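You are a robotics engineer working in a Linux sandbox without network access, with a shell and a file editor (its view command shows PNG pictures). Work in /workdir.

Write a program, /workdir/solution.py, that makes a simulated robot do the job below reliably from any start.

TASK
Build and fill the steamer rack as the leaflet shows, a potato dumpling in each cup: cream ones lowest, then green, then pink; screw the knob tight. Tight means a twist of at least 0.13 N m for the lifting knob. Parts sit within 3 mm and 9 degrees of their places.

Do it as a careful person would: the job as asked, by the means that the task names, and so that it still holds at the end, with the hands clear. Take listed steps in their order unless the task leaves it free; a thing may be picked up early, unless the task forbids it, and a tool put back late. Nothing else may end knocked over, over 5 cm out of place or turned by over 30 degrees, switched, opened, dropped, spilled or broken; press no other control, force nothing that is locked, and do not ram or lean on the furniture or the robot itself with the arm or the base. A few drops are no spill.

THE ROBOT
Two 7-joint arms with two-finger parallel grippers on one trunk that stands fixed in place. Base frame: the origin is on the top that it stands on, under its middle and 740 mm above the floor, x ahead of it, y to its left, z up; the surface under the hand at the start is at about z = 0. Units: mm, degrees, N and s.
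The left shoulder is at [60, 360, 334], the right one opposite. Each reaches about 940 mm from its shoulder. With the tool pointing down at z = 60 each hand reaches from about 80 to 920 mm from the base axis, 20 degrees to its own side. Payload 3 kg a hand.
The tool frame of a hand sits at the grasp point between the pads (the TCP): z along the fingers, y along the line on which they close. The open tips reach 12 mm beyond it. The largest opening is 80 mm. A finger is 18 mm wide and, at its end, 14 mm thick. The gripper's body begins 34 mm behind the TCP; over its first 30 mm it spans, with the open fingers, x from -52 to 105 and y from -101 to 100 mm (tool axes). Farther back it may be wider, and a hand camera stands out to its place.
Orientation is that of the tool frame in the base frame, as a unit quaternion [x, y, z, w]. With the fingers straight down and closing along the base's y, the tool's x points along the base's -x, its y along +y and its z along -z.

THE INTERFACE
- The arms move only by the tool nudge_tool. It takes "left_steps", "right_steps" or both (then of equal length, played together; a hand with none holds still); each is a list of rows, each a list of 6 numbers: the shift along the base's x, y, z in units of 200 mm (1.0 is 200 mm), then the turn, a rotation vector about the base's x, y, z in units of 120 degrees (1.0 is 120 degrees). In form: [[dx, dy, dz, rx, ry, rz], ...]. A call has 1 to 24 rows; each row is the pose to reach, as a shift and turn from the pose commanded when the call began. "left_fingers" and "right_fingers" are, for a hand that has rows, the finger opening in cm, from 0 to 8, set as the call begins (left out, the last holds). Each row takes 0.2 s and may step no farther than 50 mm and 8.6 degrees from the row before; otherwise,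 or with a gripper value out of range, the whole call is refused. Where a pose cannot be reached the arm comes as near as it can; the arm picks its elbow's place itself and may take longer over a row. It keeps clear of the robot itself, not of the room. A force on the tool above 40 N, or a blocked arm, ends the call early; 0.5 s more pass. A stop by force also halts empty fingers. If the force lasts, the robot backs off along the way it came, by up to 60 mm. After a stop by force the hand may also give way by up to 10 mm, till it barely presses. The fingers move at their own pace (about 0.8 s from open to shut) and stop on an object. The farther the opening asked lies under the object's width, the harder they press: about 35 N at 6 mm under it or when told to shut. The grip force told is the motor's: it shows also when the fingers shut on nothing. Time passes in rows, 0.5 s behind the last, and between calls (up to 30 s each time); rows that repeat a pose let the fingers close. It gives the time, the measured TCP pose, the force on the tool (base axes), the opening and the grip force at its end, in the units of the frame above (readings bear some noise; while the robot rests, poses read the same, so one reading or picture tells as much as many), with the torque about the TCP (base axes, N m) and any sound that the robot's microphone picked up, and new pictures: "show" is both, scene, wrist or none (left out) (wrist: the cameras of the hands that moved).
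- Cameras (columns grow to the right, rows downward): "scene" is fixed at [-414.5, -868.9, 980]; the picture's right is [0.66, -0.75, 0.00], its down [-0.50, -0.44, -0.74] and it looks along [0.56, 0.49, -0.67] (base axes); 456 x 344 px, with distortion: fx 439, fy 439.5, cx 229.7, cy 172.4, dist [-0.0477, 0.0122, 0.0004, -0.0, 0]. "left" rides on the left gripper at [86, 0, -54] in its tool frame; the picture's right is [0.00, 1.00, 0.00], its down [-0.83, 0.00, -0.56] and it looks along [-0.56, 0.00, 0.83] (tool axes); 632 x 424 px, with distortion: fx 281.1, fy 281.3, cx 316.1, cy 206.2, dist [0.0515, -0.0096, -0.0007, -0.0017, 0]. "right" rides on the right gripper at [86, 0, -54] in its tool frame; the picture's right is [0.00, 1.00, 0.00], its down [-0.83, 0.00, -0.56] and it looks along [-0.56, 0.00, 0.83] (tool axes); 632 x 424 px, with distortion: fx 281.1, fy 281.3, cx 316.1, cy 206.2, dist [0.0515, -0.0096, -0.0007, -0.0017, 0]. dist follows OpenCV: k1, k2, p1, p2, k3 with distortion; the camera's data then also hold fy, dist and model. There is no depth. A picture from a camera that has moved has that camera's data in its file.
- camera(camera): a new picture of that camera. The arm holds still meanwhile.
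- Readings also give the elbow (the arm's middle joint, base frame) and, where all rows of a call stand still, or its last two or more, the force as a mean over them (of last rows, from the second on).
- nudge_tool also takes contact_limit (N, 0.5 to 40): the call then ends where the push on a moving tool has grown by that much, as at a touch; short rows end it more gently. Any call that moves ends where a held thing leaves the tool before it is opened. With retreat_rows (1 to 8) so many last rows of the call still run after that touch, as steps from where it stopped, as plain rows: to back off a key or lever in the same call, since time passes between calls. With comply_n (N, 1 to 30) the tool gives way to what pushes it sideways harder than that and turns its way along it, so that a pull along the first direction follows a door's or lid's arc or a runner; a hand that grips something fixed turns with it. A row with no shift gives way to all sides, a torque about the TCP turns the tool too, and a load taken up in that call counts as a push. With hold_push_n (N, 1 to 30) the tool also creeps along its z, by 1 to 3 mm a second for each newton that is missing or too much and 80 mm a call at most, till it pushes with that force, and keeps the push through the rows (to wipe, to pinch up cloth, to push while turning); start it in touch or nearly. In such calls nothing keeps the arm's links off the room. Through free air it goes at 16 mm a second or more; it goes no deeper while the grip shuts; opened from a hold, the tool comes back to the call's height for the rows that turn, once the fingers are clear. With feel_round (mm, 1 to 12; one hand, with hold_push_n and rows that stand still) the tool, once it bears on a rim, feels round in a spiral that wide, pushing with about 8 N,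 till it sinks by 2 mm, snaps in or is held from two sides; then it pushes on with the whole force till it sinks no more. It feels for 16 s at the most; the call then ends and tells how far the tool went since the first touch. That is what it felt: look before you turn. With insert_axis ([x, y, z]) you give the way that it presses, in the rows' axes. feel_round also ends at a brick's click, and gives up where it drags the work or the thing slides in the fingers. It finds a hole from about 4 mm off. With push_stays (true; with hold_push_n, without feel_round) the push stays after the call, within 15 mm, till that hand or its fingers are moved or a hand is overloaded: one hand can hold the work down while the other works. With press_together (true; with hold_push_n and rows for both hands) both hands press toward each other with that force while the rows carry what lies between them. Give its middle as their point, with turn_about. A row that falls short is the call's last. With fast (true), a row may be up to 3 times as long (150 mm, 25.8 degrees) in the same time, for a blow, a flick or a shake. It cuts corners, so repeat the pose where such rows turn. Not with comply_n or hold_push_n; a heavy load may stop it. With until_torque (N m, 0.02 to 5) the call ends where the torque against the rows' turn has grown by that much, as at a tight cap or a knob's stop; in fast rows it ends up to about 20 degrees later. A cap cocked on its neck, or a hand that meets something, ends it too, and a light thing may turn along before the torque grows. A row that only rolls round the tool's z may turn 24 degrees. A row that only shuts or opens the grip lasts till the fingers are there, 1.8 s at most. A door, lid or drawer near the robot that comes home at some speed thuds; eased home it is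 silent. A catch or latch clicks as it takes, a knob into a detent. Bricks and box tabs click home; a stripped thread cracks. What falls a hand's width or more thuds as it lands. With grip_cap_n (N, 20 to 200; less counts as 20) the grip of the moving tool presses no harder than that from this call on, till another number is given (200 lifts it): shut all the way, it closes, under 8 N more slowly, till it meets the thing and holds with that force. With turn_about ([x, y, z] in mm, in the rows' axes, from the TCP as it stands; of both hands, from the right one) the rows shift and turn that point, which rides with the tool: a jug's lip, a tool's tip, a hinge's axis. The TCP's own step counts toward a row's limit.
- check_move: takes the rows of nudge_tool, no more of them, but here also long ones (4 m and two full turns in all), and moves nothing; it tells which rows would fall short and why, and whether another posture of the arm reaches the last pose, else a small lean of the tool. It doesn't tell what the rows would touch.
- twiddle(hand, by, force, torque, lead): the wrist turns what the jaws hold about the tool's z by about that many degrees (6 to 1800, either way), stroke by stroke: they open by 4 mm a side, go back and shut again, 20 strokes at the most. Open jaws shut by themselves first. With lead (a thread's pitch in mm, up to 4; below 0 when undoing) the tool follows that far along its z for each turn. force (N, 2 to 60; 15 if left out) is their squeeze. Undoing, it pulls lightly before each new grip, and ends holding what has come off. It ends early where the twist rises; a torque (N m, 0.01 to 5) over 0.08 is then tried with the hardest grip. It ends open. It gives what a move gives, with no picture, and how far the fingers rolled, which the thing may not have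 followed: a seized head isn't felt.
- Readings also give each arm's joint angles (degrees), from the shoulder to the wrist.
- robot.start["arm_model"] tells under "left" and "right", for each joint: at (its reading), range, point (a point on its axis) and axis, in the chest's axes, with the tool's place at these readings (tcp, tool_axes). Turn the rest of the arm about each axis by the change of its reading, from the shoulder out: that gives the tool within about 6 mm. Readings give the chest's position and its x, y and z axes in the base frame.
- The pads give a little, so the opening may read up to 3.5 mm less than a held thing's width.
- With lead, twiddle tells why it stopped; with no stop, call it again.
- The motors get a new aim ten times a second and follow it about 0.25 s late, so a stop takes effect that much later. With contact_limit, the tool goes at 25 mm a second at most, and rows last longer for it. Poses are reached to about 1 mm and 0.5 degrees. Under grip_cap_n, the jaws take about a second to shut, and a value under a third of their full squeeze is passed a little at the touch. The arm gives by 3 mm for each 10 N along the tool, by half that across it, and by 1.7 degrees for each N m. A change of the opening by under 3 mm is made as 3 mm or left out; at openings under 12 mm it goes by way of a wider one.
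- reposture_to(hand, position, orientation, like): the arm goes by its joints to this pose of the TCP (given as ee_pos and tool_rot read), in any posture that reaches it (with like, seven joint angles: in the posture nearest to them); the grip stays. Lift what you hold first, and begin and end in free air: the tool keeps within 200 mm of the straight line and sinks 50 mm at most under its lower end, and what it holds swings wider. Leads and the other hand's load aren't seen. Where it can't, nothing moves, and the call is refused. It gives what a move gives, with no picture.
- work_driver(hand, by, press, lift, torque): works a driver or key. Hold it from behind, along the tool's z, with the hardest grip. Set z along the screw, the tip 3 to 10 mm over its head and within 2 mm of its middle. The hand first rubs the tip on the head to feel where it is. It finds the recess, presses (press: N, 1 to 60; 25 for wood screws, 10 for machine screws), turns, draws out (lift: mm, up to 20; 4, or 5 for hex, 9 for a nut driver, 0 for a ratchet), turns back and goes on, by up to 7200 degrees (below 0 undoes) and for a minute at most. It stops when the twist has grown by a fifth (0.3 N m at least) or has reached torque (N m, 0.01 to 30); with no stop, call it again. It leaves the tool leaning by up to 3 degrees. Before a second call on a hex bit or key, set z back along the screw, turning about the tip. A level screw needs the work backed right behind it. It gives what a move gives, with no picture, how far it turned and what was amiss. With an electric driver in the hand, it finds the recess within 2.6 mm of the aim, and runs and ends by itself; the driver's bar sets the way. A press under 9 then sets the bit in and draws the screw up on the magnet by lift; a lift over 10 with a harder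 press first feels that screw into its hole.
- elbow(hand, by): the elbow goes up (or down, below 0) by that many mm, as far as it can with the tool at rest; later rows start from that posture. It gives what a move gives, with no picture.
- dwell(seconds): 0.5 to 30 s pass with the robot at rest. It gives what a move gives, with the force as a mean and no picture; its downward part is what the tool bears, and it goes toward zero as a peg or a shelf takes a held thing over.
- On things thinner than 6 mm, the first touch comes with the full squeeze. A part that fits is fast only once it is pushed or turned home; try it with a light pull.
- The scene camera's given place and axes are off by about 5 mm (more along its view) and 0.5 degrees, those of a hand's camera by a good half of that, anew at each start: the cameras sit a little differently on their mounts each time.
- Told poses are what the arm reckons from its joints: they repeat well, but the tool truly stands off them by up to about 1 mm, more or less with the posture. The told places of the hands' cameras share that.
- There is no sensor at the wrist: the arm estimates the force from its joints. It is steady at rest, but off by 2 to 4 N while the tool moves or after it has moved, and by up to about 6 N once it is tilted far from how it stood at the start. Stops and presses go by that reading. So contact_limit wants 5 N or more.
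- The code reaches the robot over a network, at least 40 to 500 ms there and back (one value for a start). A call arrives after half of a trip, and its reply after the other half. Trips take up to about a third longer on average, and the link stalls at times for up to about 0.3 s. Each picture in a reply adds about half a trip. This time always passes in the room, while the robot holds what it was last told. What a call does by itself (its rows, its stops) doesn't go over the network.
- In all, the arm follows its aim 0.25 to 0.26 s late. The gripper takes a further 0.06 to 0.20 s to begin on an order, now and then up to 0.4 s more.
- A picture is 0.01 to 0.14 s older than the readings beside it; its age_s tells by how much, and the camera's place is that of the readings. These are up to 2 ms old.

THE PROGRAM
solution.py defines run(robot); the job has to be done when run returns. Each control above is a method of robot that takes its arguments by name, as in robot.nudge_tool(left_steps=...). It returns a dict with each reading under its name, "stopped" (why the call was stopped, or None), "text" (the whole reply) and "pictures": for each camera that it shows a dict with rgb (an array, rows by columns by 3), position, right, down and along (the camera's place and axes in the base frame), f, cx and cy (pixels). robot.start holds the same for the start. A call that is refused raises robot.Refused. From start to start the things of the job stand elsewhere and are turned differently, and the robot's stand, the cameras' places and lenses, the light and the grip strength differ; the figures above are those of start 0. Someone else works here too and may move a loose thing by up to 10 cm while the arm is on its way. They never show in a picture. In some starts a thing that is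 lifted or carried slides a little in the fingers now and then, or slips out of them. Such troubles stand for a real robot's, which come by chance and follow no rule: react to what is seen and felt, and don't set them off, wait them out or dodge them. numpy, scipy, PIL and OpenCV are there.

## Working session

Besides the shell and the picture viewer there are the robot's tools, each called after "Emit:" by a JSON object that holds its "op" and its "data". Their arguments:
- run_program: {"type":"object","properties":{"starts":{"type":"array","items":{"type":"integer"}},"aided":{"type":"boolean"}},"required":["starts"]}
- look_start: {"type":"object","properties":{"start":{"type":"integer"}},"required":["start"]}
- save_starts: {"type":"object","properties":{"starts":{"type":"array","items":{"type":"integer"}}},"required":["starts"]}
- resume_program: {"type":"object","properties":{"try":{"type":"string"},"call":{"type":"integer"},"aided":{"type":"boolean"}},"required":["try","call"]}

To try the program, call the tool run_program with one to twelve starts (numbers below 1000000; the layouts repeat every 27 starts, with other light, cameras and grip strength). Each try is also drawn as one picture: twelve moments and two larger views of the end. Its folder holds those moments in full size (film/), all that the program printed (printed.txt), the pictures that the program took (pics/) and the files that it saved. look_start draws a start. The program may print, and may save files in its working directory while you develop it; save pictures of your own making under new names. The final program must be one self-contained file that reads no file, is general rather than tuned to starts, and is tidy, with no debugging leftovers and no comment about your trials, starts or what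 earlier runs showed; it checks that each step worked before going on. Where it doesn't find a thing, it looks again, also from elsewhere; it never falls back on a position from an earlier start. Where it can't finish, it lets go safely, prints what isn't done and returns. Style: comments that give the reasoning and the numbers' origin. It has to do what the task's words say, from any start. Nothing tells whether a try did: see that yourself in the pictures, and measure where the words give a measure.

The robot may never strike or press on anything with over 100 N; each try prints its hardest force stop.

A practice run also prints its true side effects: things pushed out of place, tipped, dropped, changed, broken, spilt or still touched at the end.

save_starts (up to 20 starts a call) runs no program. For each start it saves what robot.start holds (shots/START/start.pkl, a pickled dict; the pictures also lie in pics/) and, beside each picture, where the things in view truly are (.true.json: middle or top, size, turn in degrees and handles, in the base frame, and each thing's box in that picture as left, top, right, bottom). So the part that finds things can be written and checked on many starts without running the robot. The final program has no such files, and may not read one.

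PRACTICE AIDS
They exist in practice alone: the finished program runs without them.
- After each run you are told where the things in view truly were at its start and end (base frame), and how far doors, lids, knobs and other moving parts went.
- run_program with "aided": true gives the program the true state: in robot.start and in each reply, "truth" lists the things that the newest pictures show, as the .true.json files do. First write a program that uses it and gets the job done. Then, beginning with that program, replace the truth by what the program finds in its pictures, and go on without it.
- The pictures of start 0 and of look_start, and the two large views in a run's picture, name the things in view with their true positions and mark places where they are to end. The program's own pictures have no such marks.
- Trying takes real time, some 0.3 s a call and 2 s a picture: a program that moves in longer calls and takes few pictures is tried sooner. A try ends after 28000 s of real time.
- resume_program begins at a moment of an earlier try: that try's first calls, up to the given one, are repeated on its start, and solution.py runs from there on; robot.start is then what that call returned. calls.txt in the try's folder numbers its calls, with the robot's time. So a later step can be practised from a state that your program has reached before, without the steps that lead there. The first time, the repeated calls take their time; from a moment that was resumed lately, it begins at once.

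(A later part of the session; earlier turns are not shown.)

```bash
cd /workdir && cat runs/050_start111/log.txt | cut -c1-260 | head -30; cat src/50_hand.py
```

```text
before 42:366,-253,0 42:424,-220,0 42:395,-157,0 42:335,-188,0 88:365,-250,0 88:424,-218,0 88:393,-160,0 88:335,-192,0 94:379,-205,0 133:364,-250,0 134:423,-221,0 134:394,-161,0 134:334,-189,0 207:379,-206,1
213.2 [ 0.3  0.8 -0.3] False 42:366,-253,0 88:365,-250,0 94:379,-205,0 133:364,-250,0 134:423,-221,0 206:378,-206,1
212.1 [0.2 1.6 1.2] False 42:366,-253,0 88:365,-250,0 94:379,-205,0 133:364,-250,0 134:423,-221,0 205:378,-206,1
211.0 [-0.1  1.2  0.8] False 42:366,-253,0 88:365,-250,0 94:379,-205,0 133:364,-250,0 134:423,-221,0 204:379,-206,1
209.8 [-0.4  0.9  0.1] False 42:366,-253,0 88:365,-250,0 94:379,-205,0 133:364,-250,0 134:423,-221,0 203:379,-206,1 203:379,-205,1
209.3 [-0.2  1.1  0.9] False 42:366,-253,0 88:365,-250,0 94:379,-205,0 133:364,-250,0 134:423,-221,0 202:379,-205,1
208.2 [-0.7  1.8  1.1] False 42:366,-253,0 88:365,-250,0 94:379,-205,0 133:364,-250,0 134:423,-221,0 201:379,-206,1 201:379,-205,1
207.4 [-0.2  1.6  0.5] False 42:366,-253,0 88:365,-250,0 94:379,-205,0 133:364,-250,0 134:423,-221,0 200:379,-206,1
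206.0 [-0.6  1.4  1.1] False 42:366,-253,0 88:365,-250,0 94:379,-205,0 133:364,-250,0 134:423,-221,0 199:379,-206,1
205.1 [-0.4  0.9  1.1] False 42:366,-254,0 88:365,-250,0 94:379,-205,0 133:364,-250,0 134:423,-221,0 198:379,-205,2
204.2 [-0.9  1.   1.1] False 42:366,-254,0 88:365,-250,0 94:379,-205,0 95:379,-205,0 134:364,-250,0 134:423,-221,0 196:379,-205,0 196:378,-205,0
203.3 [-0.3  1.8  1.1] False 42:366,-254,0 88:365,-250,0 94:379,-205,0 133:364,-250,0 134:423,-221,0 196:379,-205,0
203.2 [-0.7  1.4  1.4] True 42:366,-254,0 88:365,-250,0 94:379,-205,0 133:364,-250,0 134:423,-221,0 196:379,-205,0
open 42:366,-254,0 88:365,-250,0 94:379,-205,0 134:364,-250,0 134:423,-221,0 196:379,-205,0
up 42:366,-254,0 88:365,-250,0 94:379,-205,0 133:334,-189,0 134:364,-250,0 134:423,-221,0 196:379,-205,0
# ---------------------------------------------------------------- moving the hand

NO_LOAD = np.zeros((0, 3))
# A pose high above everything, and the joint angles with which the arm stands there at ease.
HOME, HOME_JOINTS = pose([450, -330, 400], 20, -20), [5, -10, 0, 130, 0, 80, 0]


def steps_along(waypoints, stride):
    """Poses after the first waypoint, at most `stride` mm and 8 degrees apart."""
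    steps = []
    for a, b in zip(waypoints, waypoints[1:]):
        count = max(np.linalg.norm((b - a)[:3]) / stride, np.linalg.norm((b - a)[3:]) / 8)
        steps.extend(np.linspace(a, b, int(np.ceil(count)) + 1)[1:])
    return np.array(steps or waypoints[-1:])


def rows_for(start, poses):
    """The poses as rows of nudge_tool."""
    turns = Rotation.from_matrix(axes_of(poses) @ axes_of(start).T).as_rotvec(degrees=True)
    # Past half a revolution the turn goes on, and does not swing round the other way.
    for before, turn in zip(turns, turns[1:]):
        if np.linalg.norm(turn - before) > 180:
            turn *= 1 - 360 / np.linalg.norm(turn)
    return np.hstack([(poses[:, :3] - start[:3]) / 200, turns / 120]).tolist()


class Hand:
    """One of the hands: its moves, its grip and its camera."""

    def __init__(self, robot, side):
        self.robot, self.side = robot, side
        self.pose = np.zeros(6)
        self.note(robot.start)
        # The camera's place and rotation vector in the tool's frame; calibration corrects them.
        picture, to_tool = robot.start["pictures"][side], axes_of(self.pose).T
        axes = to_tool @ np.column_stack([picture["right"], picture["down"], picture["along"]])
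        self.mount = np.r_[to_tool @ (picture["position"] - self.pose[:3]),
                           Rotation.from_matrix(axes).as_rotvec(degrees=True)]

    def note(self, reply):
        """Takes in the readings of a reply."""
        axes = Rotation.from_quat(reply[self.side + "_tool_rot"]).as_matrix()
        self.pose = pose_from(reply[self.side + "_ee_pos"], axes, self.pose[3])
        self.opening, self.grip = reply[self.side + "_width"], reply[self.side + "_grasp_force"]
        self.force = np.array(reply[self.side + "_wrist_force"])
        self.elbow, self.joints = reply[self.side + "_elbow"], reply[self.side + "_joint angles"]
        return reply

    def nudge(self, poses, opening=None, **options):
        """One call through these poses; tells why it was stopped, if it was."""
        rows = {self.side + "_steps": rows_for(self.pose, np.array(poses))}
        if opening is not None:
            rows[self.side + "_fingers"] = float(np.clip(opening / 10, 0, 8))
        reply = self.note(self.robot.nudge_tool(**rows, **options))
        return reply["stopped"] or ("the arm touched something" if "leant" in reply["text"] else None)

    def follow(self, waypoints, stride=45.0, **options):
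        """Goes through the waypoints and comes to rest; tells why it was stopped, if it was."""
        steps = steps_along([self.pose, *waypoints], stride)
        steps = np.vstack([steps, steps[-1], steps[-1]])
        # Twenty rows keep the turn of a call under half a revolution.
        for part in np.array_split(steps, int(np.ceil(len(steps) / 20))):
            stopped = self.nudge(part, **options)
            if stopped:
                return stopped
            if np.linalg.norm((part[-1] - self.pose)[:3]) > 6 or abs(part[-1] - self.pose)[3:].max() > 4:
                return "out of reach"
        return None

    def go(self, *waypoints, **options):
        stopped = self.follow(waypoints, **options)
        if stopped:
            raise Trouble(f"a move was cut short: {stopped}")

    def shift(self, offsets, **options):
        """One call of plain shifts. Turns by tenths of a degree would only wind up the
        friction in the wrist, so fine moves leave them out."""
        return self.nudge([self.pose + np.r_[offset, 0, 0, 0] for offset in offsets], **options)

    def point(self, held):
        """Where this point of the tool's frame is now."""
        return self.pose[:3] + axes_of(self.pose) @ held

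    def centre(self, held, goal, within):
        """Brings a point of the tool's frame to the goal. The joints stick and slip by
        up to a millimetre, so this takes some tries."""
        for _ in range(8):
            miss = goal - self.point(held)
            if np.hypot(*miss[:2]) < within and abs(miss[2]) < 1.0:
                break
            self.shift([0.8 * miss] * 3)

    def feel_down(self, depth, limit=6.0, stride=2.0):
        """Goes slowly down by up to `depth`; tells whether it met something."""
        count = min(int(abs(depth) / stride) + 1, 23)
        stopped = self.shift(np.outer(np.minimum(np.arange(1, count + 2), count), -UP * depth / count),
                             contact_limit=limit)
        if stopped and "force" not in stopped and "held" not in stopped:
            raise Trouble(f"a move was cut short: {stopped}")
        return bool(stopped)

    def steady_grip(self):
        """The grip force once the fingers have settled; a single reading scatters by 0.4 N."""
        self.robot.dwell(seconds=0.5)
        return np.mean([self.note(self.robot.dwell(seconds=0.5))[self.side + "_grasp_force"]
                        for _ in range(4)])

    def fingers(self, opening):
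        self.nudge([self.pose] * 3, opening=opening)

    def look(self):
        picture = self.robot.camera(camera=self.side)["pictures"][self.side]
        return View(picture, self.pose, self.mount, self.opening)

    def in_sight(self, distance):
        """The point of the tool's frame that lies this far ahead of the camera."""
        return self.mount[:3] + distance * turned(self.mount[3:])[:, 2]

    def aimed_at(self, point, distance, yaw, pitch):
        """The pose whose camera has this point in the middle of its picture."""
        return poses_for(point, self.in_sight(distance), [yaw], pitch)[0]

    def reaches(self, waypoints):
        """Whether the arm, as it stands, can follow the waypoints without meeting itself."""
        steps = steps_along([self.pose, *waypoints], 20)
        steps = steps[np.unique(np.linspace(0, len(steps) - 1, 24).round().astype(int))]
        reply = self.robot.check_move(**{self.side + "_steps": rows_for(self.pose, steps)})
        return "fall short" not in reply["text"]

    def raise_elbow(self):
        """The elbow tends to sink sideways, which takes the wrist off the planned way."""
        if posture(self.pose[None])[1][0, 2] - self.elbow[2] > 7:
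            self.note(self.robot.elbow(hand=self.side, by=300))

    def go_home(self):
        """Goes by the joints, from high above everything, to where the arm stands at ease."""
        self.note(self.robot.reposture_to(
            hand=self.side, position=HOME[:3].tolist(), like=HOME_JOINTS,
            orientation=Rotation.from_matrix(axes_of(HOME)).as_quat().tolist()))
        self.pose[3] = wrap(self.pose[3])

    def unwind(self, room):
        """The first and third joints can wind up against each other till one meets its limit."""
        if abs(self.joints[2]) > 35:
            self.travel(HOME, room)
            self.go_home()

    def ways_to(self, goal, room, load, margin, spare):
        """Ways to the goal, the lowest first, that keep the hand and its load `margin` clear of
        everything and the joints `spare` degrees off their limits, but for the first stretch
        straight up and the last one straight down."""
        points = np.vstack([hand_points(self.opening), load])

        def is_clear(poses):
            # Above 42 mm they also miss a loose thing that has been moved unseen.
            lowest = poses[:, 2] + (axes_of(poses)[:, 2] @ points.T).min(1)
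            clear = (lowest >= 42) & (posture(poses)[0] >= spare)
            clear[clear] = room.clearance(poses[clear], points, margin + 1) >= margin
            return clear

        def clear_above(q):
            poses = (lifted(q, dz) for dz in range(0, 300, 10))
            return next((above for above in poses if is_clear(above[None])[0]), None)

        def raised(q, z, out):
            return pose(at_height(q, z) + out * heading(bearing(q[:3] - SHOULDER)), *q[3:])

        first, last = clear_above(self.pose), clear_above(goal)
        if first is None or last is None:
            return
        # A bulge keeps the elbow off its limits: outward near the shoulder, inward far from it.
        bulges = [(0, 0, 0)] + [(a * size, size, b * size) for size in (70, -70, 140, -140)
                                for a, b in ((0, 0), (1, 0), (0, 1))]
        for top, outs in product(np.arange(max(first[2], last[2]), 520, 30), bulges):
            way = [first, *(raised(q, top, out)
                            for q, out in zip((first, (first + last) / 2, last), outs)), last]
            steps = steps_along(way, 20)
            if is_clear(steps[::4]).all() and is_clear(steps).all():
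                yield way

    def way_to(self, goal, room, load, onward):
        """The roomiest way that also lets the hand go `onward` straight down from the goal."""
        for margin, spare in ((15, 5), (10, 3), (6, 0.6), (3, 0.6)):
            for way in islice(self.ways_to(goal, room, load, margin, spare), 6):
                if self.reaches(way + [lifted(goal, -onward)]):
                    return way
        return None

    def unfold(self, room):
        """Folded up near its shoulder, the arm may be unable to lift without meeting itself.
        It then edges to where the joints have more to spare."""
        edges = np.vstack([np.pad(ring(20, 8, 8), ((0, 0), (0, 3))), np.outer([12, -12], np.eye(6)[3])])
        for _ in range(6):
            if self.pose[2] > POST_TOP + 100 or self.reaches([lifted(self.pose, 50)]):
                return
            poses = self.pose + edges[room.clearance(self.pose + edges, hand_points(self.opening)) > 1]
            poses = sorted(poses, key=lambda q: -posture(np.array([q, lifted(q, 80)]))[0].sum())
            self.follow(list(islice((q for q in poses if self.reaches([q])), 1)), stride=8.0)

    def travel(self, goal, room, load=NO_LOAD, onward=0.0):
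        self.raise_elbow()
        way = self.way_to(goal, room, load, onward)
        if way is None:
            # The arm may be caught in an odd posture. Going by the joints sinks 50 mm at most.
            self.follow([lifted(self.pose, max(350 - self.pose[2], 0))], stride=28.0)
            if self.pose[2] > POST_TOP + 100:
                self.go_home()
            way = self.way_to(goal, room, load, onward)
        if way is None:
            raise NoWay("there is no clear way")
        for leg in (way, [goal]) if way[-1][2] > goal[2] else (way,):
            self.go(*leg, stride=28.0 if len(load) else 45.0)
            self.raise_elbow()
```

```bash
cd /workdir && cat src/30_find.py
```

```text
# ---------------------------------------------------------------- finding things
# Tints counted from the table's blue: steel has a warmth of 0.15 to 0.4, wood and
# dumplings over 0.5. Greenness is about -0.04 for wood, 0 for steel, 0.09 for cream,
# 0.47 for green and -0.43 for pink dumplings.

def on_table(point):
    """Whether this lies ahead of the robot's bases and within the table's edges."""
    return 60 < point[0] < BACK_WALL - 10 and -830 < point[1] < 425


def not_table(view, table):
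    """1 where a pixel shows anything but the table; NaN behind the fingers."""
    warmth = view.tints(table)[..., 0]
    glare = view.log.min(2) > np.log(235)
    return np.where(view.free > 0, (warmth > 0.1) | glare, np.nan).astype(np.float32)


def ring_mean(image, inner, outer):
    """Mean of the known pixels in a ring round each pixel, and the share that is known."""
    r = np.hypot(*(np.indices((2 * int(outer) + 3,) * 2) - int(outer) - 1))
    kernel = ((r >= inner) & (r <= outer)).astype(np.float32)
    kernel /= kernel.sum()
    known = cv2.filter2D(np.isfinite(image).astype(np.float32), -1, kernel,
                         borderType=cv2.BORDER_CONSTANT)
    total = cv2.filter2D(np.nan_to_num(image), -1, kernel, borderType=cv2.BORDER_CONSTANT)
    return total / np.maximum(known, 1e-3), known


def peaks(score, least, spacing):
    """Rows and columns of the local maxima over `least`, the best first."""
    score = np.nan_to_num(score, nan=-9).astype(np.float32)
    tops = np.argwhere((score >= cv2.dilate(score, np.ones((5, 5)))) & (score > least))
    kept = []
    for top in sorted(tops, key=lambda t: -score[tuple(t)]):
        if all(np.hypot(*(top - k)) > spacing for k in kept):
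            kept.append(top)
    return [tuple(k) for k in kept]


def vertex(before, at, after):
    """Where the parabola through three samples peaks, from the middle one."""
    return np.clip((before - after) / np.minimum(2 * (before - 2 * at + after), -1e-9), -1, 1)


def below_camera(view, z):
    """Middle and half width of the square at height z that the picture covers best."""
    middle = view.on_level(view.K[:2, 2], z)[0]
    return middle, min(1.1 * np.linalg.norm(middle - view.eye), 480)


def edge_points(view, image, points, normals, reach):
    """Slides each point along its normal to where the image rises most steeply.
    Returns the moved points of those that met an edge."""
    steps = np.linspace(-reach, reach, 41)
    line = points[:, None] + steps[:, None] * normals[:, None]
    values = cv2.GaussianBlur(look_up(image, view.project(line)), (7, 1), 1.2)
    rise = np.nan_to_num(np.gradient(values, axis=1))
    rows, k = np.arange(len(points)), rise[:, 1:-1].argmax(1) + 1
    best = rise[rows, k]
    shift = steps[k] + vertex(rise[rows, k - 1], best, rise[rows, k + 1]) * reach / 20
    met = view.sees(line).all(1) & (best > 0.3 * np.median(best)) & (abs(shift) < 0.9 * reach)
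    return (points + shift[:, None] * normals)[met], met


def fit_circle(view, image, centre, radius, reach):
    """The level circle near the given one across which the image rises outwards:
    its centre, its radius and the share of its outline that agrees."""
    normals = ring(1, 0, 72)
    centre, share = np.array(centre, float), 0.0
    for span in (reach, reach * 0.6):
        found, _ = edge_points(view, image, centre + radius * normals, normals, span)
        if len(found) < 18:
            return centre, radius, 0.0
        fit = least_squares(lambda x: np.hypot(*(found[:, :2] - x[:2]).T) - x[2],
                            [*centre[:2], radius], loss="cauchy", f_scale=reach / 12)
        centre[:2], radius = fit.x[:2], fit.x[2]
        share = np.sum(abs(fit.fun) < reach / 5) / len(normals)
    return centre, radius, share


def find_discs(view, table, kinds, least=0.62):
    """Discs against the table's blue. `kinds` maps a name to the radius and height of its
    rim; the result lists (name, centre), the clearest first."""
    step, found = 1.5, []
    steel = not_table(view, table) * (view.tints(table)[..., 0] < 0.55)
    for name, (radius, z) in kinds.items():
        flat, points = view.flat(steel, *below_camera(view, z), step)
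        inner, known = ring_mean(flat, (radius - 5) / step, radius / step)
        outer, _ = ring_mean(flat, (radius + 2.5) / step, (radius + 7) / step)
        score = np.where(known > 0.7, inner - outer, 0)
        found += [(score[k], name, points[k]) for k in peaks(score, least, 60 / step)]
    kept = []
    for _, name, centre in sorted(found, key=lambda disc: -disc[0]):
        if all(apart(centre, other) > 50 for _, other in kept):
            kept.append((name, centre))
    return kept


def colour_mask(tints, kind):
    """Where the tints are those of a small thing of this kind."""
    warmth, green = tints[..., 0], tints[..., 1]
    if kind not in COLOURS:
        # The board's dark grain is no warmer than steel, but redder.
        return (warmth > 0.1) & (warmth < 0.55) & (warmth / 2 - green < 0.23)
    if kind == "cream":
        return (warmth > 0.48) & (green > 0.025) & (green < 0.22)
    return (warmth > 0.4) & (green > 0.22 if kind == "green" else green < -0.22)


def colour_share(view, table, middle, kind):
    """How much of the place round this point has the colour of a small thing of this kind."""
    return colour_mask(look_up(view.tints(table), view.project(middle + ring(10, 0, 12))), kind).mean()


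def find_dumplings(view, table, support=None):
    """Colour and middle of the underside of each dumpling. Unless `support` tells the height
    that they lie on, it is the table's where that shows round them, and else the board's."""
    tints, solid, found = view.tints(table), not_table(view, table), []
    for colour in COLOURS:
        mask = (colour_mask(tints, colour) & (view.free > 0)).astype(np.uint8)
        mask = cv2.morphologyEx(mask, cv2.MORPH_OPEN, disc_kernel(7))
        depth = cv2.distanceTransform(mask, cv2.DIST_L2, 5)
        for row, column in peaks(depth, 5, 10):
            z = support
            if z is None:
                around = [column, row] + ring(1.45 * depth[row, column], 0, 36)[:, :2]
                z = 0.0 if np.sum(look_up(solid, around) < 0.5) > 14 else BOARD_TOP
            guess = view.on_level([column, row], z + DUMPLING_H / 2)[0]
            radius = depth[row, column] * np.linalg.norm(guess - view.eye) / view.K[0, 0]
            if (10 < radius < 30 and on_table(guess)
                    and all(apart(guess, other) > 15 for _, other in found)):
                middle = fit_dumpling(view, tints, guess, colour)
                if (middle is not None and all(apart(middle, other) > 15 for _, other in found)
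                        and view.frames(middle + ring(1.3 * DUMPLING_R, 0, 8))):
                    found.append((colour, at_height(middle, z)))
    return found


def fit_dumpling(view, tints, guess, colour):
    """The middle of a dumpling of this colour near the guess and at its height, or None.
    Stretched in z it is a ball, which the rays through its outline touch."""
    stretch, middle = np.array([1, 1, 2 * DUMPLING_R / DUMPLING_H]), guess

    def misses(x, rays):
        to_middle = (at_height(x, guess[2]) - view.eye) * stretch
        return np.linalg.norm(np.cross(rays, to_middle), axis=1) - x[2]

    for reach in (9.0, 5.0, 3.5):
        core = np.median(look_up(tints, view.project(middle + ring(7, 0, 12)), 0), axis=0)
        # Neither shade nor a neighbour's reflection has quite the colour of its core.
        unlike = cv2.magnitude(tints[..., 0] - float(core[0]), 3 * (tints[..., 1] - float(core[1])))
        across = np.linalg.svd([(middle - view.eye) * stretch])[2][1:]
        normals = ring(1, 0, 48)[:, :2] @ across / stretch
        outline, _ = edge_points(view, unlike, middle + (DUMPLING_R - 0.5) * normals, normals, reach)
        if len(outline) < 10 or not colour_mask(core, colour):
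            return None
        rays = (outline - view.eye) * stretch
        fit = least_squares(misses, [*middle[:2], DUMPLING_R], loss="cauchy", f_scale=reach / 7,
                            args=[rays / np.linalg.norm(rays, axis=1, keepdims=True)])
        middle = at_height(fit.x, guess[2])
    beyond = look_up(unlike, view.project(middle + 1.2 * (outline - middle)))
    is_round = np.sum((abs(fit.fun) < 1.3) & (beyond > 0.17)) > max(0.55 * len(outline), 11)
    return middle if is_round and 0.8 < fit.x[2] / DUMPLING_R < 1.15 else None


def find_tubes(view, middle, half):
    """Centres of tube ends that face up in this level square: a dark bore in a bright ring."""
    grey, points = view.flat(np.where(view.free > 0, view.grey, np.nan), middle, half, 1.0)
    bore, known = ring_mean(grey, 0, 4.5)
    smooth = blur(grey, 0.8)
    rim = np.sort([np.roll(smooth, np.round(d[:2]).astype(int), (0, 1))
                   for d in ring(9.3, 0, 16)], axis=0)[1]
    found = []
    for k in peaks(np.where(known > 0.95, rim - bore, 0), 0.4, 15):
        centre, radius, share = fit_circle(view, view.light, points[k], TUBE_BORE, 3.0)
        if share > 0.7 and abs(radius - TUBE_BORE) < 1.3:
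            found.append(centre)
    return found


def fit_tube(view, top):
    """Middle of a standing tube's upper end within 6 mm of this point, or None."""
    end, clearness = fit_rings(view, top, (TUBE_BORE, TUBE_R), 6)
    bore, wall = (look_up(view.grey, view.project(end + ring(r, 0, 24))) for r in (4.5, 9.4))
    say('   rings', end - top, clearness, np.percentile(wall, 20) - np.median(bore))
    if clearness < 1.5 or np.percentile(wall, 20) - np.median(bore) < 0.2:
        return None
    return view.on_level(view.project(end), top[2])[0]


def tube_shows(view, top):
    """Whether the post passes through a tube's end at this point. Seen square to a face of
    the post, the tube's wall is brighter than the face above it by 0.4 or more."""
    near = heading(bearing(view.eye - top))
    across = top + np.outer(np.linspace(-2, 2, 5), np.cross(UP, near))
    face, wall = (np.median(look_up(view.grey, view.project(across + out * near + dz * UP)))
                  for out, dz in ((POST_HALF, 3), (TUBE_R, -6)))
    say('   wall', wall - face)
    return wall - face > 0.2


def find_lumps(views, table, known, kind):
    """Patches of a small thing's colour and size that the room `known` does not explain:
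    how clear each is, up to 1, and its place."""
    step, middle, votes, shades = 2.0, np.array([450.0, -200.0, 18.0]), [], []
    for view in views:
        mask = np.where(view.free > 0, colour_mask(view.tints(table), kind), np.nan).astype(np.float32)
        for corners in known.outlines():
            cv2.fillConvexPoly(mask, cv2.convexHull(view.project(corners).astype(np.int32)), np.nan)
        vote, points = view.flat(mask, middle, 660, step)
        vote[np.linalg.norm(points - view.eye, axis=2) > 1.6 * view.eye[2]] = np.nan
        votes.append(vote)
        shades.append(view.flat(view.grey, middle, 660, step)[0] + 0 * vote)
    solid, shade = (np.ma.masked_invalid(maps).mean(0).filled(np.nan).astype(np.float32)
                    for maps in (votes, shades))
    core, around = (0, 10 / step), (24 / step, 32 / step)
    inner, shown = ring_mean(solid, *core)
    score = np.where(shown > 0.6, inner - ring_mean(solid, *around)[0], 0)
    if kind not in COLOURS:
        # The knob is darker than the table, and a tube is not.
        dark = ring_mean(shade, *core)[0] < ring_mean(shade, *around)[0] - 0.35
        score -= 0.3 * (dark != (kind == "knob"))
    return [(score[k], at_height(points[k], 0))
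            for k in peaks(score, 0.3, 28 / step) if on_table(points[k])]


def outline_of(pixels, count):
    """Evenly spaced points round the pixels' convex hull, and its outward normals there."""
    hull = cv2.convexHull(pixels.astype(np.float32))[:, 0]
    hull = np.vstack([hull, hull[0]])
    run = np.r_[0, np.cumsum(np.linalg.norm(np.diff(hull, axis=0), axis=1))]
    stations = np.linspace(0, run[-1], 2 * count + 1)
    points = np.column_stack([np.interp(stations, run, hull[:, k]) for k in (0, 1)])
    way = np.diff(points[::2], axis=0)
    return points[1::2], way[:, ::-1] * [1, -1] / (np.linalg.norm(way, axis=1, keepdims=True) + 1e-9)


def fit_outline(views, kind, guess):
    """Middle and axis of a small thing that lies anyhow within 12 mm of the guess, and how
    much its outline stands out in these views."""
    # Glints and shadows change the brightness more than the colour, so that counts half.
    images = [np.dstack([view.grey / 2, tints_of(view.log)]) for view in views]
    coarse, fine = ([np.gradient(blur(image, sigma), axis=(1, 0)) for image in images]
                    for sigma in (2.5, 1.2))
    body = skin(kind)

    def strength(slopes, middle, frame, shifts):
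        total = 0
        for view, (du, dv) in zip(views, slopes):
            moves = (view.project(middle + shifts) - view.project(middle))[:, None]

            def rise(points, count):
                pixels, normals = outline_of(view.project(points @ frame.T + middle), count)
                return (look_up(du, pixels + moves, 0) * normals[:, :1]
                        + look_up(dv, pixels + moves, 0) * normals[:, 1:])

            total = total + np.sqrt(np.linalg.norm(rise(body, 48), axis=2)).mean(1)
            for radius, z in HOLES.get(kind, ()):
                # A hole that shows 4 mm wide or more is dark all round, where a mere edge is not.
                sight = (view.eye - middle) / np.linalg.norm(view.eye - middle)
                if radius * np.sign(z) * frame[:, 2] @ sight > 2:
                    weakest = np.sort(rise(ring(radius, z, 16), 16)[..., 0])[:, :10]
                    total = total + (np.sign(weakest) * np.sqrt(abs(weakest))).mean(1) / 2
        return total

    shifts = np.stack(np.meshgrid(*[np.linspace(-12, 12, 13)] * 3), -1).reshape(-1, 3)
    fits, typical = [], []
    for tilt in np.radians(KNOB_RESTS if kind == "knob" else (0, 30, 60, 90)):
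        frames = [frame_along(axis)
                  for axis in ring(np.sin(tilt), np.cos(tilt), max(round(14 * np.sin(tilt)), 1))]
        scores = np.array([strength(coarse, guess, frame, shifts) for frame in frames])
        typical.extend(scores)
        for k in np.argsort(-scores.max(1))[:3]:
            def placed(x):
                frame = spin(8 * x[3]) @ frames[k] @ turned([0, 8 * x[4] * (kind != "knob"), 0])
                return guess + shifts[scores[k].argmax()] + x[:3], frame

            fit = minimize(lambda x: -strength(fine, *placed(x), np.zeros((1, 3)))[0], np.zeros(5),
                           method="Nelder-Mead", options={"initial_simplex": np.eye(6, 5), "xatol": 0.1})
            fits.append((-fit.fun, *placed(fit.x)))
    best, middle, frame = max(fits, key=lambda fit: fit[0])
    return middle, frame[:, 2], best / np.median(typical)


def fit_neck(view, guess):
    """Middle of the knob's underside, from the arc of its round, black neck that faces
< truncated lines 287-326 >
...ints[wide.argmax(0)[columns], columns]
    best = None
    for angle in np.arange(-30, 30.1, 0.5) if len(edge) else ():
        depth = edge @ heading(angle)
        agree = abs(depth - depth[:, None]) < 4
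        on_line = agree[agree.sum(1).argmax()]
        if best is None or on_line.sum() > len(best[1]):
            best = heading(angle), edge[on_line]
    if best is None or len(best[1]) < 120 / step:
        return None
    # Its ends are where the table shows again behind that line.
    back, edge = best
    along, inside = np.arange(-600, 600, 5.0), edge[len(edge) // 2]
    probes = inside + 25 * back + along[:, None] * np.cross(UP, back)
    bare = np.any([look_up(not_table(view, table), view.project(probes)) < 0.5 for view in views], 0)
    ends = along[bare & (along < 0)].max(initial=-600), along[bare & (along > 0)].min(initial=600)
    if np.ptp(ends) > 600:
        return None
    return inside + np.mean(ends) * np.cross(UP, back), back, np.ptp(ends) / 2


CUPS = CUP_AT * heading(np.arange(4) * 90.0 + 45)
CUP_DOTS = np.vstack([[0, 0, 0], ring(8.0, 0, 4), ring(15.2, 0, 12)])
TRAY_DOTS = (CUPS[:, None] + CUP_DOTS).reshape(-1, 3) + DOT_Z * UP


def find_dots(view, origin, axes):
    """The perforations round a tray's guessed pose, as points in the plane of its dots."""
    step = 0.4
    grey, points = view.flat(view.grey, origin + axes[:, 2] * DOT_Z, 100, step, axes)
    smooth = blur(grey, 1.0 / step)
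    xx, yy, xy = (cv2.Sobel(smooth, -1, *order, scale=0.25 / step ** 2)
                  for order in ((2, 0), (0, 2), (1, 1)))
    # A dot curves up in every direction; an edge or a groove does not.
    dip = np.nan_to_num((xx + yy) / 2 - np.hypot((xx - yy) / 2, xy))
    top = (dip >= cv2.dilate(dip, np.ones((9, 9)))) & (dip > 0.03)
    i, j = np.nonzero(top[1:-1, 1:-1])
    i, j = i + 1, j + 1
    bowl = np.nan_to_num(xx + yy)
    di = vertex(bowl[i - 1, j], bowl[i, j], bowl[i + 1, j])
    dj = vertex(bowl[i, j - 1], bowl[i, j], bowl[i, j + 1])
    dots = points[i, j] + step * (di[:, None] * axes[:, 0] + dj[:, None] * axes[:, 1])
    return dots[view.sees(dots)] if len(dots) else dots


def cup_centres(dots):
    """The dots that have four others evenly round them and a ring of more beyond."""
    if len(dots) < 17:
        return np.zeros((0, 3))
    distance, index = cKDTree(dots).query(dots, 17)
    inner = distance[:, 1:5].mean(1)
    lopsided = np.linalg.norm(dots[index[:, 1:5]].mean(1) - dots, axis=1)
    outer = (abs(distance[:, 5:] / inner[:, None] - 1.9) < 0.25).sum(1)
    return dots[(abs(inner - 8) < 2) & (lopsided < 0.7) & (outer >= 8)
                & (np.ptp(distance[:, 1:5], axis=1) < 2)]


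class TrayFit:
    """A tray's pose (the middle of its underside and its axes) from its perforations."""

    def __init__(self, origin, axes):
        self.origin, self.axes = np.array(origin, float), axes
        self.model = self.pixels = np.zeros((0, 3))

    @property
    def yaw(self):
        return bearing(self.axes[:, 0])

    @property
    def tilt(self):
        return tilt_of(self.axes[:, 2])

    def solve(self, view, model, pixels, level=False):
        def placed(x):
            return self.origin + x[:3], turned(x[3:]) @ self.axes

        def misses(x):
            origin, axes = placed(x)
            stay = x[[2, 3, 4]] * (3.0 if level else 0.02)
            return np.r_[(view.project(model @ axes.T + origin) - pixels).ravel(), stay]

        self.origin, self.axes = placed(least_squares(misses, np.zeros(6), loss="soft_l1",
                                                      f_scale=0.5).x)

    def refine(self, view, level=False):
        """From a pose that is right within 3 mm; tells how many dots agree."""
        for tolerance in (3.2, 1.5, 0.7):
            dots = find_dots(view, self.origin, self.axes)
            if len(dots) < 10:
                return 0
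            distance, index = cKDTree(dots).query(TRAY_DOTS @ self.axes.T + self.origin)
            near = distance < tolerance
            if near.sum() < 10:
                return 0
            self.model, self.pixels = TRAY_DOTS[near], view.project(dots[index[near]])
            self.solve(view, self.model, self.pixels, level)
            # The 17 dots of one cup are too close together to tell the tilt.
            level = near.sum() < 22
        return len(self.model)


def fit_tray(view, origin, axes, least=24):
    """The tray within some 20 mm and 20 degrees of tilt of this pose, or None.
    One empty cup has to show whole, and at least so many dots in all."""
    dots = find_dots(view, origin, axes)
    likely = [centre for centre in cup_centres(dots)
              if abs(np.hypot(*((centre - origin) @ axes)[:2]) - CUP_AT) < 24][:5]
    # A dot near a cup's rim may pass for a cup's middle, so fewer of them are tried too.
    for centres in (np.array(some) for count in (4, 3, 2, 1) for some in combinations(likely, count)):
        # A cup's four inner dots lie along the tray's axes; the tray looks the same every 90 degrees.
        inner = dots[cKDTree(dots).query(centres, 5)[1][:, 1:]] - centres[:, None]
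        turn = spin(np.angle(np.exp(4j * np.radians(bearing(inner @ axes))).sum(), deg=True) / 4)
        which = cKDTree(CUPS @ turn.T).query((centres - origin) @ axes)[1]
        if len(set(which)) < len(which):
            continue
        model = CUPS[which] + DOT_Z * UP
        tray = TrayFit(np.mean(centres - model @ (axes @ turn).T, axis=0), axes @ turn)
        if len(centres) > 1:
            tray.solve(view, model, view.project(centres))
        if tray.refine(view, level=len(centres) < 2) >= least:
            return tray
    return None


def fit_cup(view, middle, yaw):
    """A cup's middle, known within 3.5 mm, from the few dots that show beside a held dumpling;
    the given one if they are too few."""
    model = middle + CUP_DOTS @ spin(yaw).T + DOT_Z * UP
    shifts = (find_dots(view, middle, np.eye(3))[:, None] - model).reshape(-1, 3)
    shifts = shifts[np.linalg.norm(shifts, axis=1) < 3.5]
    agree = max(np.linalg.norm(shifts[:, None] - shifts, axis=2) < 0.6, key=np.sum, default=[])
    say('   low dots', np.sum(agree), shifts[agree].mean(0) if np.sum(agree) else None)
    return middle + shifts[agree].mean(0) if np.sum(agree) >= 3 else middle


def calibrate(views, trays, mount):
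    """The camera's mount that makes several views of one tray on the table agree."""
    first = trays[0]
    quarters = [np.round((t.yaw - first.yaw) / 90) * 90 for t in trays]

    def misses(x):
        out = []
        for k, (view, tray) in enumerate(zip(views, trays)):
            # The arm's own pose is good to some 0.3 mm and 0.05 degrees from view to view.
            slack = x[10 + 6 * k:16 + 6 * k]
            view.remount(x[:6] + slack)
            points = tray.model @ spin(x[9] + quarters[k]).T + x[6:9]
            out += [(view.project(points) - tray.pixels).ravel() / 0.2,
                    slack / [0.3, 0.3, 0.3, 0.05, 0.05, 0.05]]
        return np.concatenate(out + [[x[8] / 0.5]])

    start = np.r_[mount, first.origin[:2], 0, first.yaw, np.zeros(6 * len(views))]
    fit = least_squares(misses, start, loss="soft_l1")
    for view in views:
        view.remount(fit.x[:6])
    return fit.x[:6], np.abs(fit.x[10:].reshape(-1, 6)[:, :3]).max()


def fit_square(views, centre, outlines, play):
    """Centre and yaw of concentric level squares, given as (half side, height), whose edges
    show best within `play` of this point; and how much they stand out from other yaws."""
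    step, half = 0.1, 12.0
    sides = np.repeat(np.arange(4) * 90.0, 9)
    along = np.tile(np.linspace(-0.85, 0.85, 9), 4)[:, None]
    slopes = [(size, np.dstack(np.gradient(blur(np.nan_to_num(
        view.flat(view.light, at_height(centre, z), half, step)[0]), 2.0))))
              for size, z in outlines for view in views]

    def strength(shifts, yaw):
        normals, total = heading(yaw + sides)[:, :2], 0
        for size, slope in slopes:
            edge = size * (normals + along * heading(yaw + sides + 90)[:, :2])
            at = (shifts[:, None] + edge + half) / step
            across = (look_up(slope, at[..., ::-1], 0) * normals).sum(-1)
            rooted = np.sign(across) * np.sqrt(abs(across))
            total = total + abs(rooted.reshape(len(shifts), 4, -1).mean(2)).sum(1)
        return total

    grid = np.stack(np.meshgrid(*[np.linspace(-1, 1, 9)] * 2), -1).reshape(-1, 2)
    shift, yaws, typical = np.zeros(2), np.arange(0, 90, 2.0), None
    for span in (play, play / 4):
        scores = np.array([strength(shift + span * grid, yaw) for yaw in yaws])
        turn, place = np.unravel_index(scores.argmax(), scores.shape)
        shift, yaw = shift + span * grid[place], yaws[turn]
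        typical, yaws = typical or np.median(scores.max(1)), yaw + np.arange(-3, 3.1, 0.2)
    return centre + at_height(shift, 0), yaw, scores.max() / typical


def fit_rings(view, centre, radii, play):
    """Centre of concentric level circles whose edges show best within `play` of this point,
    whatever lies behind them; and how much they stand out. Their size tells their height."""
    step = max(radii) / 80
    half = 1.2 * max(radii) + play
    flat = blur(np.nan_to_num(view.flat(view.log, centre, half, step)[0]), 1.5)
    slopes, normals = np.gradient(flat, axis=(0, 1)), ring(1, 0, 60)[:, :2]

    def strength(shifts, size):
        total = 0
        for radius in radii:
            at = (shifts[:, None] + size * radius * normals + half)[..., ::-1] / step
            across = sum(look_up(slopes[k], at, 0) * normals[:, k, None] for k in (0, 1))
            total = total + np.sqrt(np.linalg.norm(across, axis=2)).mean(1)
        return total

    grid = np.stack(np.meshgrid(*[np.linspace(-1, 1, 21)] * 2), -1).reshape(-1, 2)
    shift, size, typical = np.zeros(2), 1.0, None
    for span, growth in ((play, 0.08), (play / 8, 0.02)):
        sizes = size + growth * np.linspace(-1, 1, 11)
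        scores = np.array([strength(shift + span * grid, s) for s in sizes])
        which, place = np.unravel_index(scores.argmax(), scores.shape)
        shift, size, typical = shift + span * grid[place], sizes[which], typical or np.median(scores)
    return view.eye + (centre + at_height(shift, 0) - view.eye) / size, scores.max() / typical


def fit_hole(view, centre):
    """Centre and yaw of the dark square hole near this point of a hub's top, or None."""
    grey, points = view.flat(view.grey, centre, 26, 0.4)
    inner, outer = ring_mean(grey, 0, 5 / 0.4)[0], ring_mean(grey, 8.5 / 0.4, 11.5 / 0.4)[0]
    for k in peaks(outer - inner, 0.3, 20)[:2]:
        place, yaw, clearness = fit_square([view], points[k], [(HOLE_HALF, centre[2])], 2.4)
        if clearness > 1.15:
            return place, yaw
    return None


def find_studs(view, guess, reach):
    """Where the stud's face may be, within reach of the guess: a light disc in a dark chamfer."""
    step = 0.2
    grey, points = view.flat(view.grey, at_height(guess, POST_TOP), reach + 3, step)
    face, known = ring_mean(grey, 0, 1.5 / step)
    smooth = blur(grey, 1.0)
    chamfer = np.sort([np.roll(smooth, np.round(d[:2] / step).astype(int), (0, 1))
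                       for d in ring(2.45, 0, 16)], axis=0)[10]
    found = []
    for k in peaks(np.where(known > 0.95, face - chamfer, 0), 0.03, 3 / step)[:8]:
        centre, radius, share = fit_circle(view, -view.light, points[k], STUD_FACE_R, 0.9)
        if share > 0.5 and abs(radius - STUD_FACE_R) < 0.4 and apart(centre, guess) < reach:
            found.append(centre)
    return found


def post_edges(yaw, lowest):
    """The edges of the post's top as pairs of ends. The square's chamfer is 1.4 mm wide and
    2.5 mm high; long edges come in halves, since what lies behind them may change."""
    squares = [ring(half * np.sqrt(2), z, 4) @ spin(yaw + 45).T for half, z in (
        (POST_HALF, lowest), (POST_HALF, POST_SHOULDER - 1), (POST_HALF - 1.4, POST_SHOULDER + 1.5))]
    long = [squares[:2]] + [(square, np.roll(square, 1, 0)) for square in squares[1:]]
    halves = [(end, (a + b) / 2) for a, b in long for end in (a, b)]
    face = ring(STUD_FACE_R, POST_TOP, 8)
    return np.vstack([np.stack(pair, 1)
                      for pair in halves + [squares[1:], (face, np.roll(face, 1, 0))]])


def post_strength(view, centres, yaws, lowest):
    """For each yaw and centre, how well the post's edges show."""
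    du, dv = np.gradient(blur(view.log, 1.0), axis=(1, 0))
    scores = []
    for yaw in yaws:
        edges = post_edges(yaw, lowest)
        middles, eye = edges.mean(1), view.eye - centres.mean(0)
        sight = (middles + np.linspace(0.02, 0.5, 49)[:, None, None] * (eye - middles)) @ spin(yaw)
        x, y, z = np.moveaxis(abs(sight), 2, 0)
        hidden = (((np.maximum(x, y) < POST_HALF - 0.2) & (z < POST_SHOULDER - 1))
                  | ((np.hypot(x, y) < 3.3) & (z < POST_TOP - 1))).any(0)
        a, b = np.moveaxis(view.project(centres[:, None, None] + edges[~hidden]), 2, 0)
        way = (b - a) / np.linalg.norm(b - a, axis=2, keepdims=True)
        across = np.mean([look_up(du, uv, 0) * way[..., 1:] - look_up(dv, uv, 0) * way[..., :1]
                          for uv in np.linspace(a, b, 11)[1::2]], axis=0)
        scores.append(np.sqrt(np.linalg.norm(across, axis=2)).mean(1))
    return np.array(scores)


def fit_post(views, guess, seat):
    """Place and yaw of the post within 8 mm of the guess, from views of its top from several
    sides, or None. Only the true post is seen in the same place from two of them."""
    centre, yaws = at_height(guess, 0), np.arange(0, 90, 5.0)
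    for span, count in ((8.0, 33), (0.5, 11)):
        steps = np.linspace(-span, span, count)
        centres = centre + np.stack(np.meshgrid(steps, steps, [0]), -1).reshape(-1, 3)
        scores = np.array([post_strength(view, centres, yaws, max(seat + 2, 140)) for view in views])
        turn, place = np.unravel_index(scores.sum(0).argmax(), scores.shape[1:])
        centre, yaw = centres[place], yaws[turn]
        alone = np.linalg.norm(centres[scores[:, turn].argmax(1)] - centre, axis=1)
        if np.sum(alone < 0.8) < 2:
            return None
        yaws = yaw + np.arange(-3, 3.1, 0.5)
    # The long, clear edges that face a camera give the truest yaw.
    along = np.linspace(-3.6, 3.6, 15)
    for _ in range(2):
        slants = []
        for view, side in product(views, yaw + np.arange(4) * 90):
            if abs(wrap(bearing(view.eye - centre) - side)) < 68:
                edge = (at_height(centre, POST_SHOULDER - 1) + (POST_HALF - 0.1) * heading(side)
                        + along[:, None] * heading(side + 90))
                found, met = edge_points(view, -view.light, edge, heading(np.full(15, side)), 0.9)
                if met.sum() > 11:
                    slants.append(-np.polyfit(along[met], (found - centre) @ heading(side), 1)[0])
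        yaw += np.degrees(np.median(slants)) if slants else 0
    return centre, yaw
```

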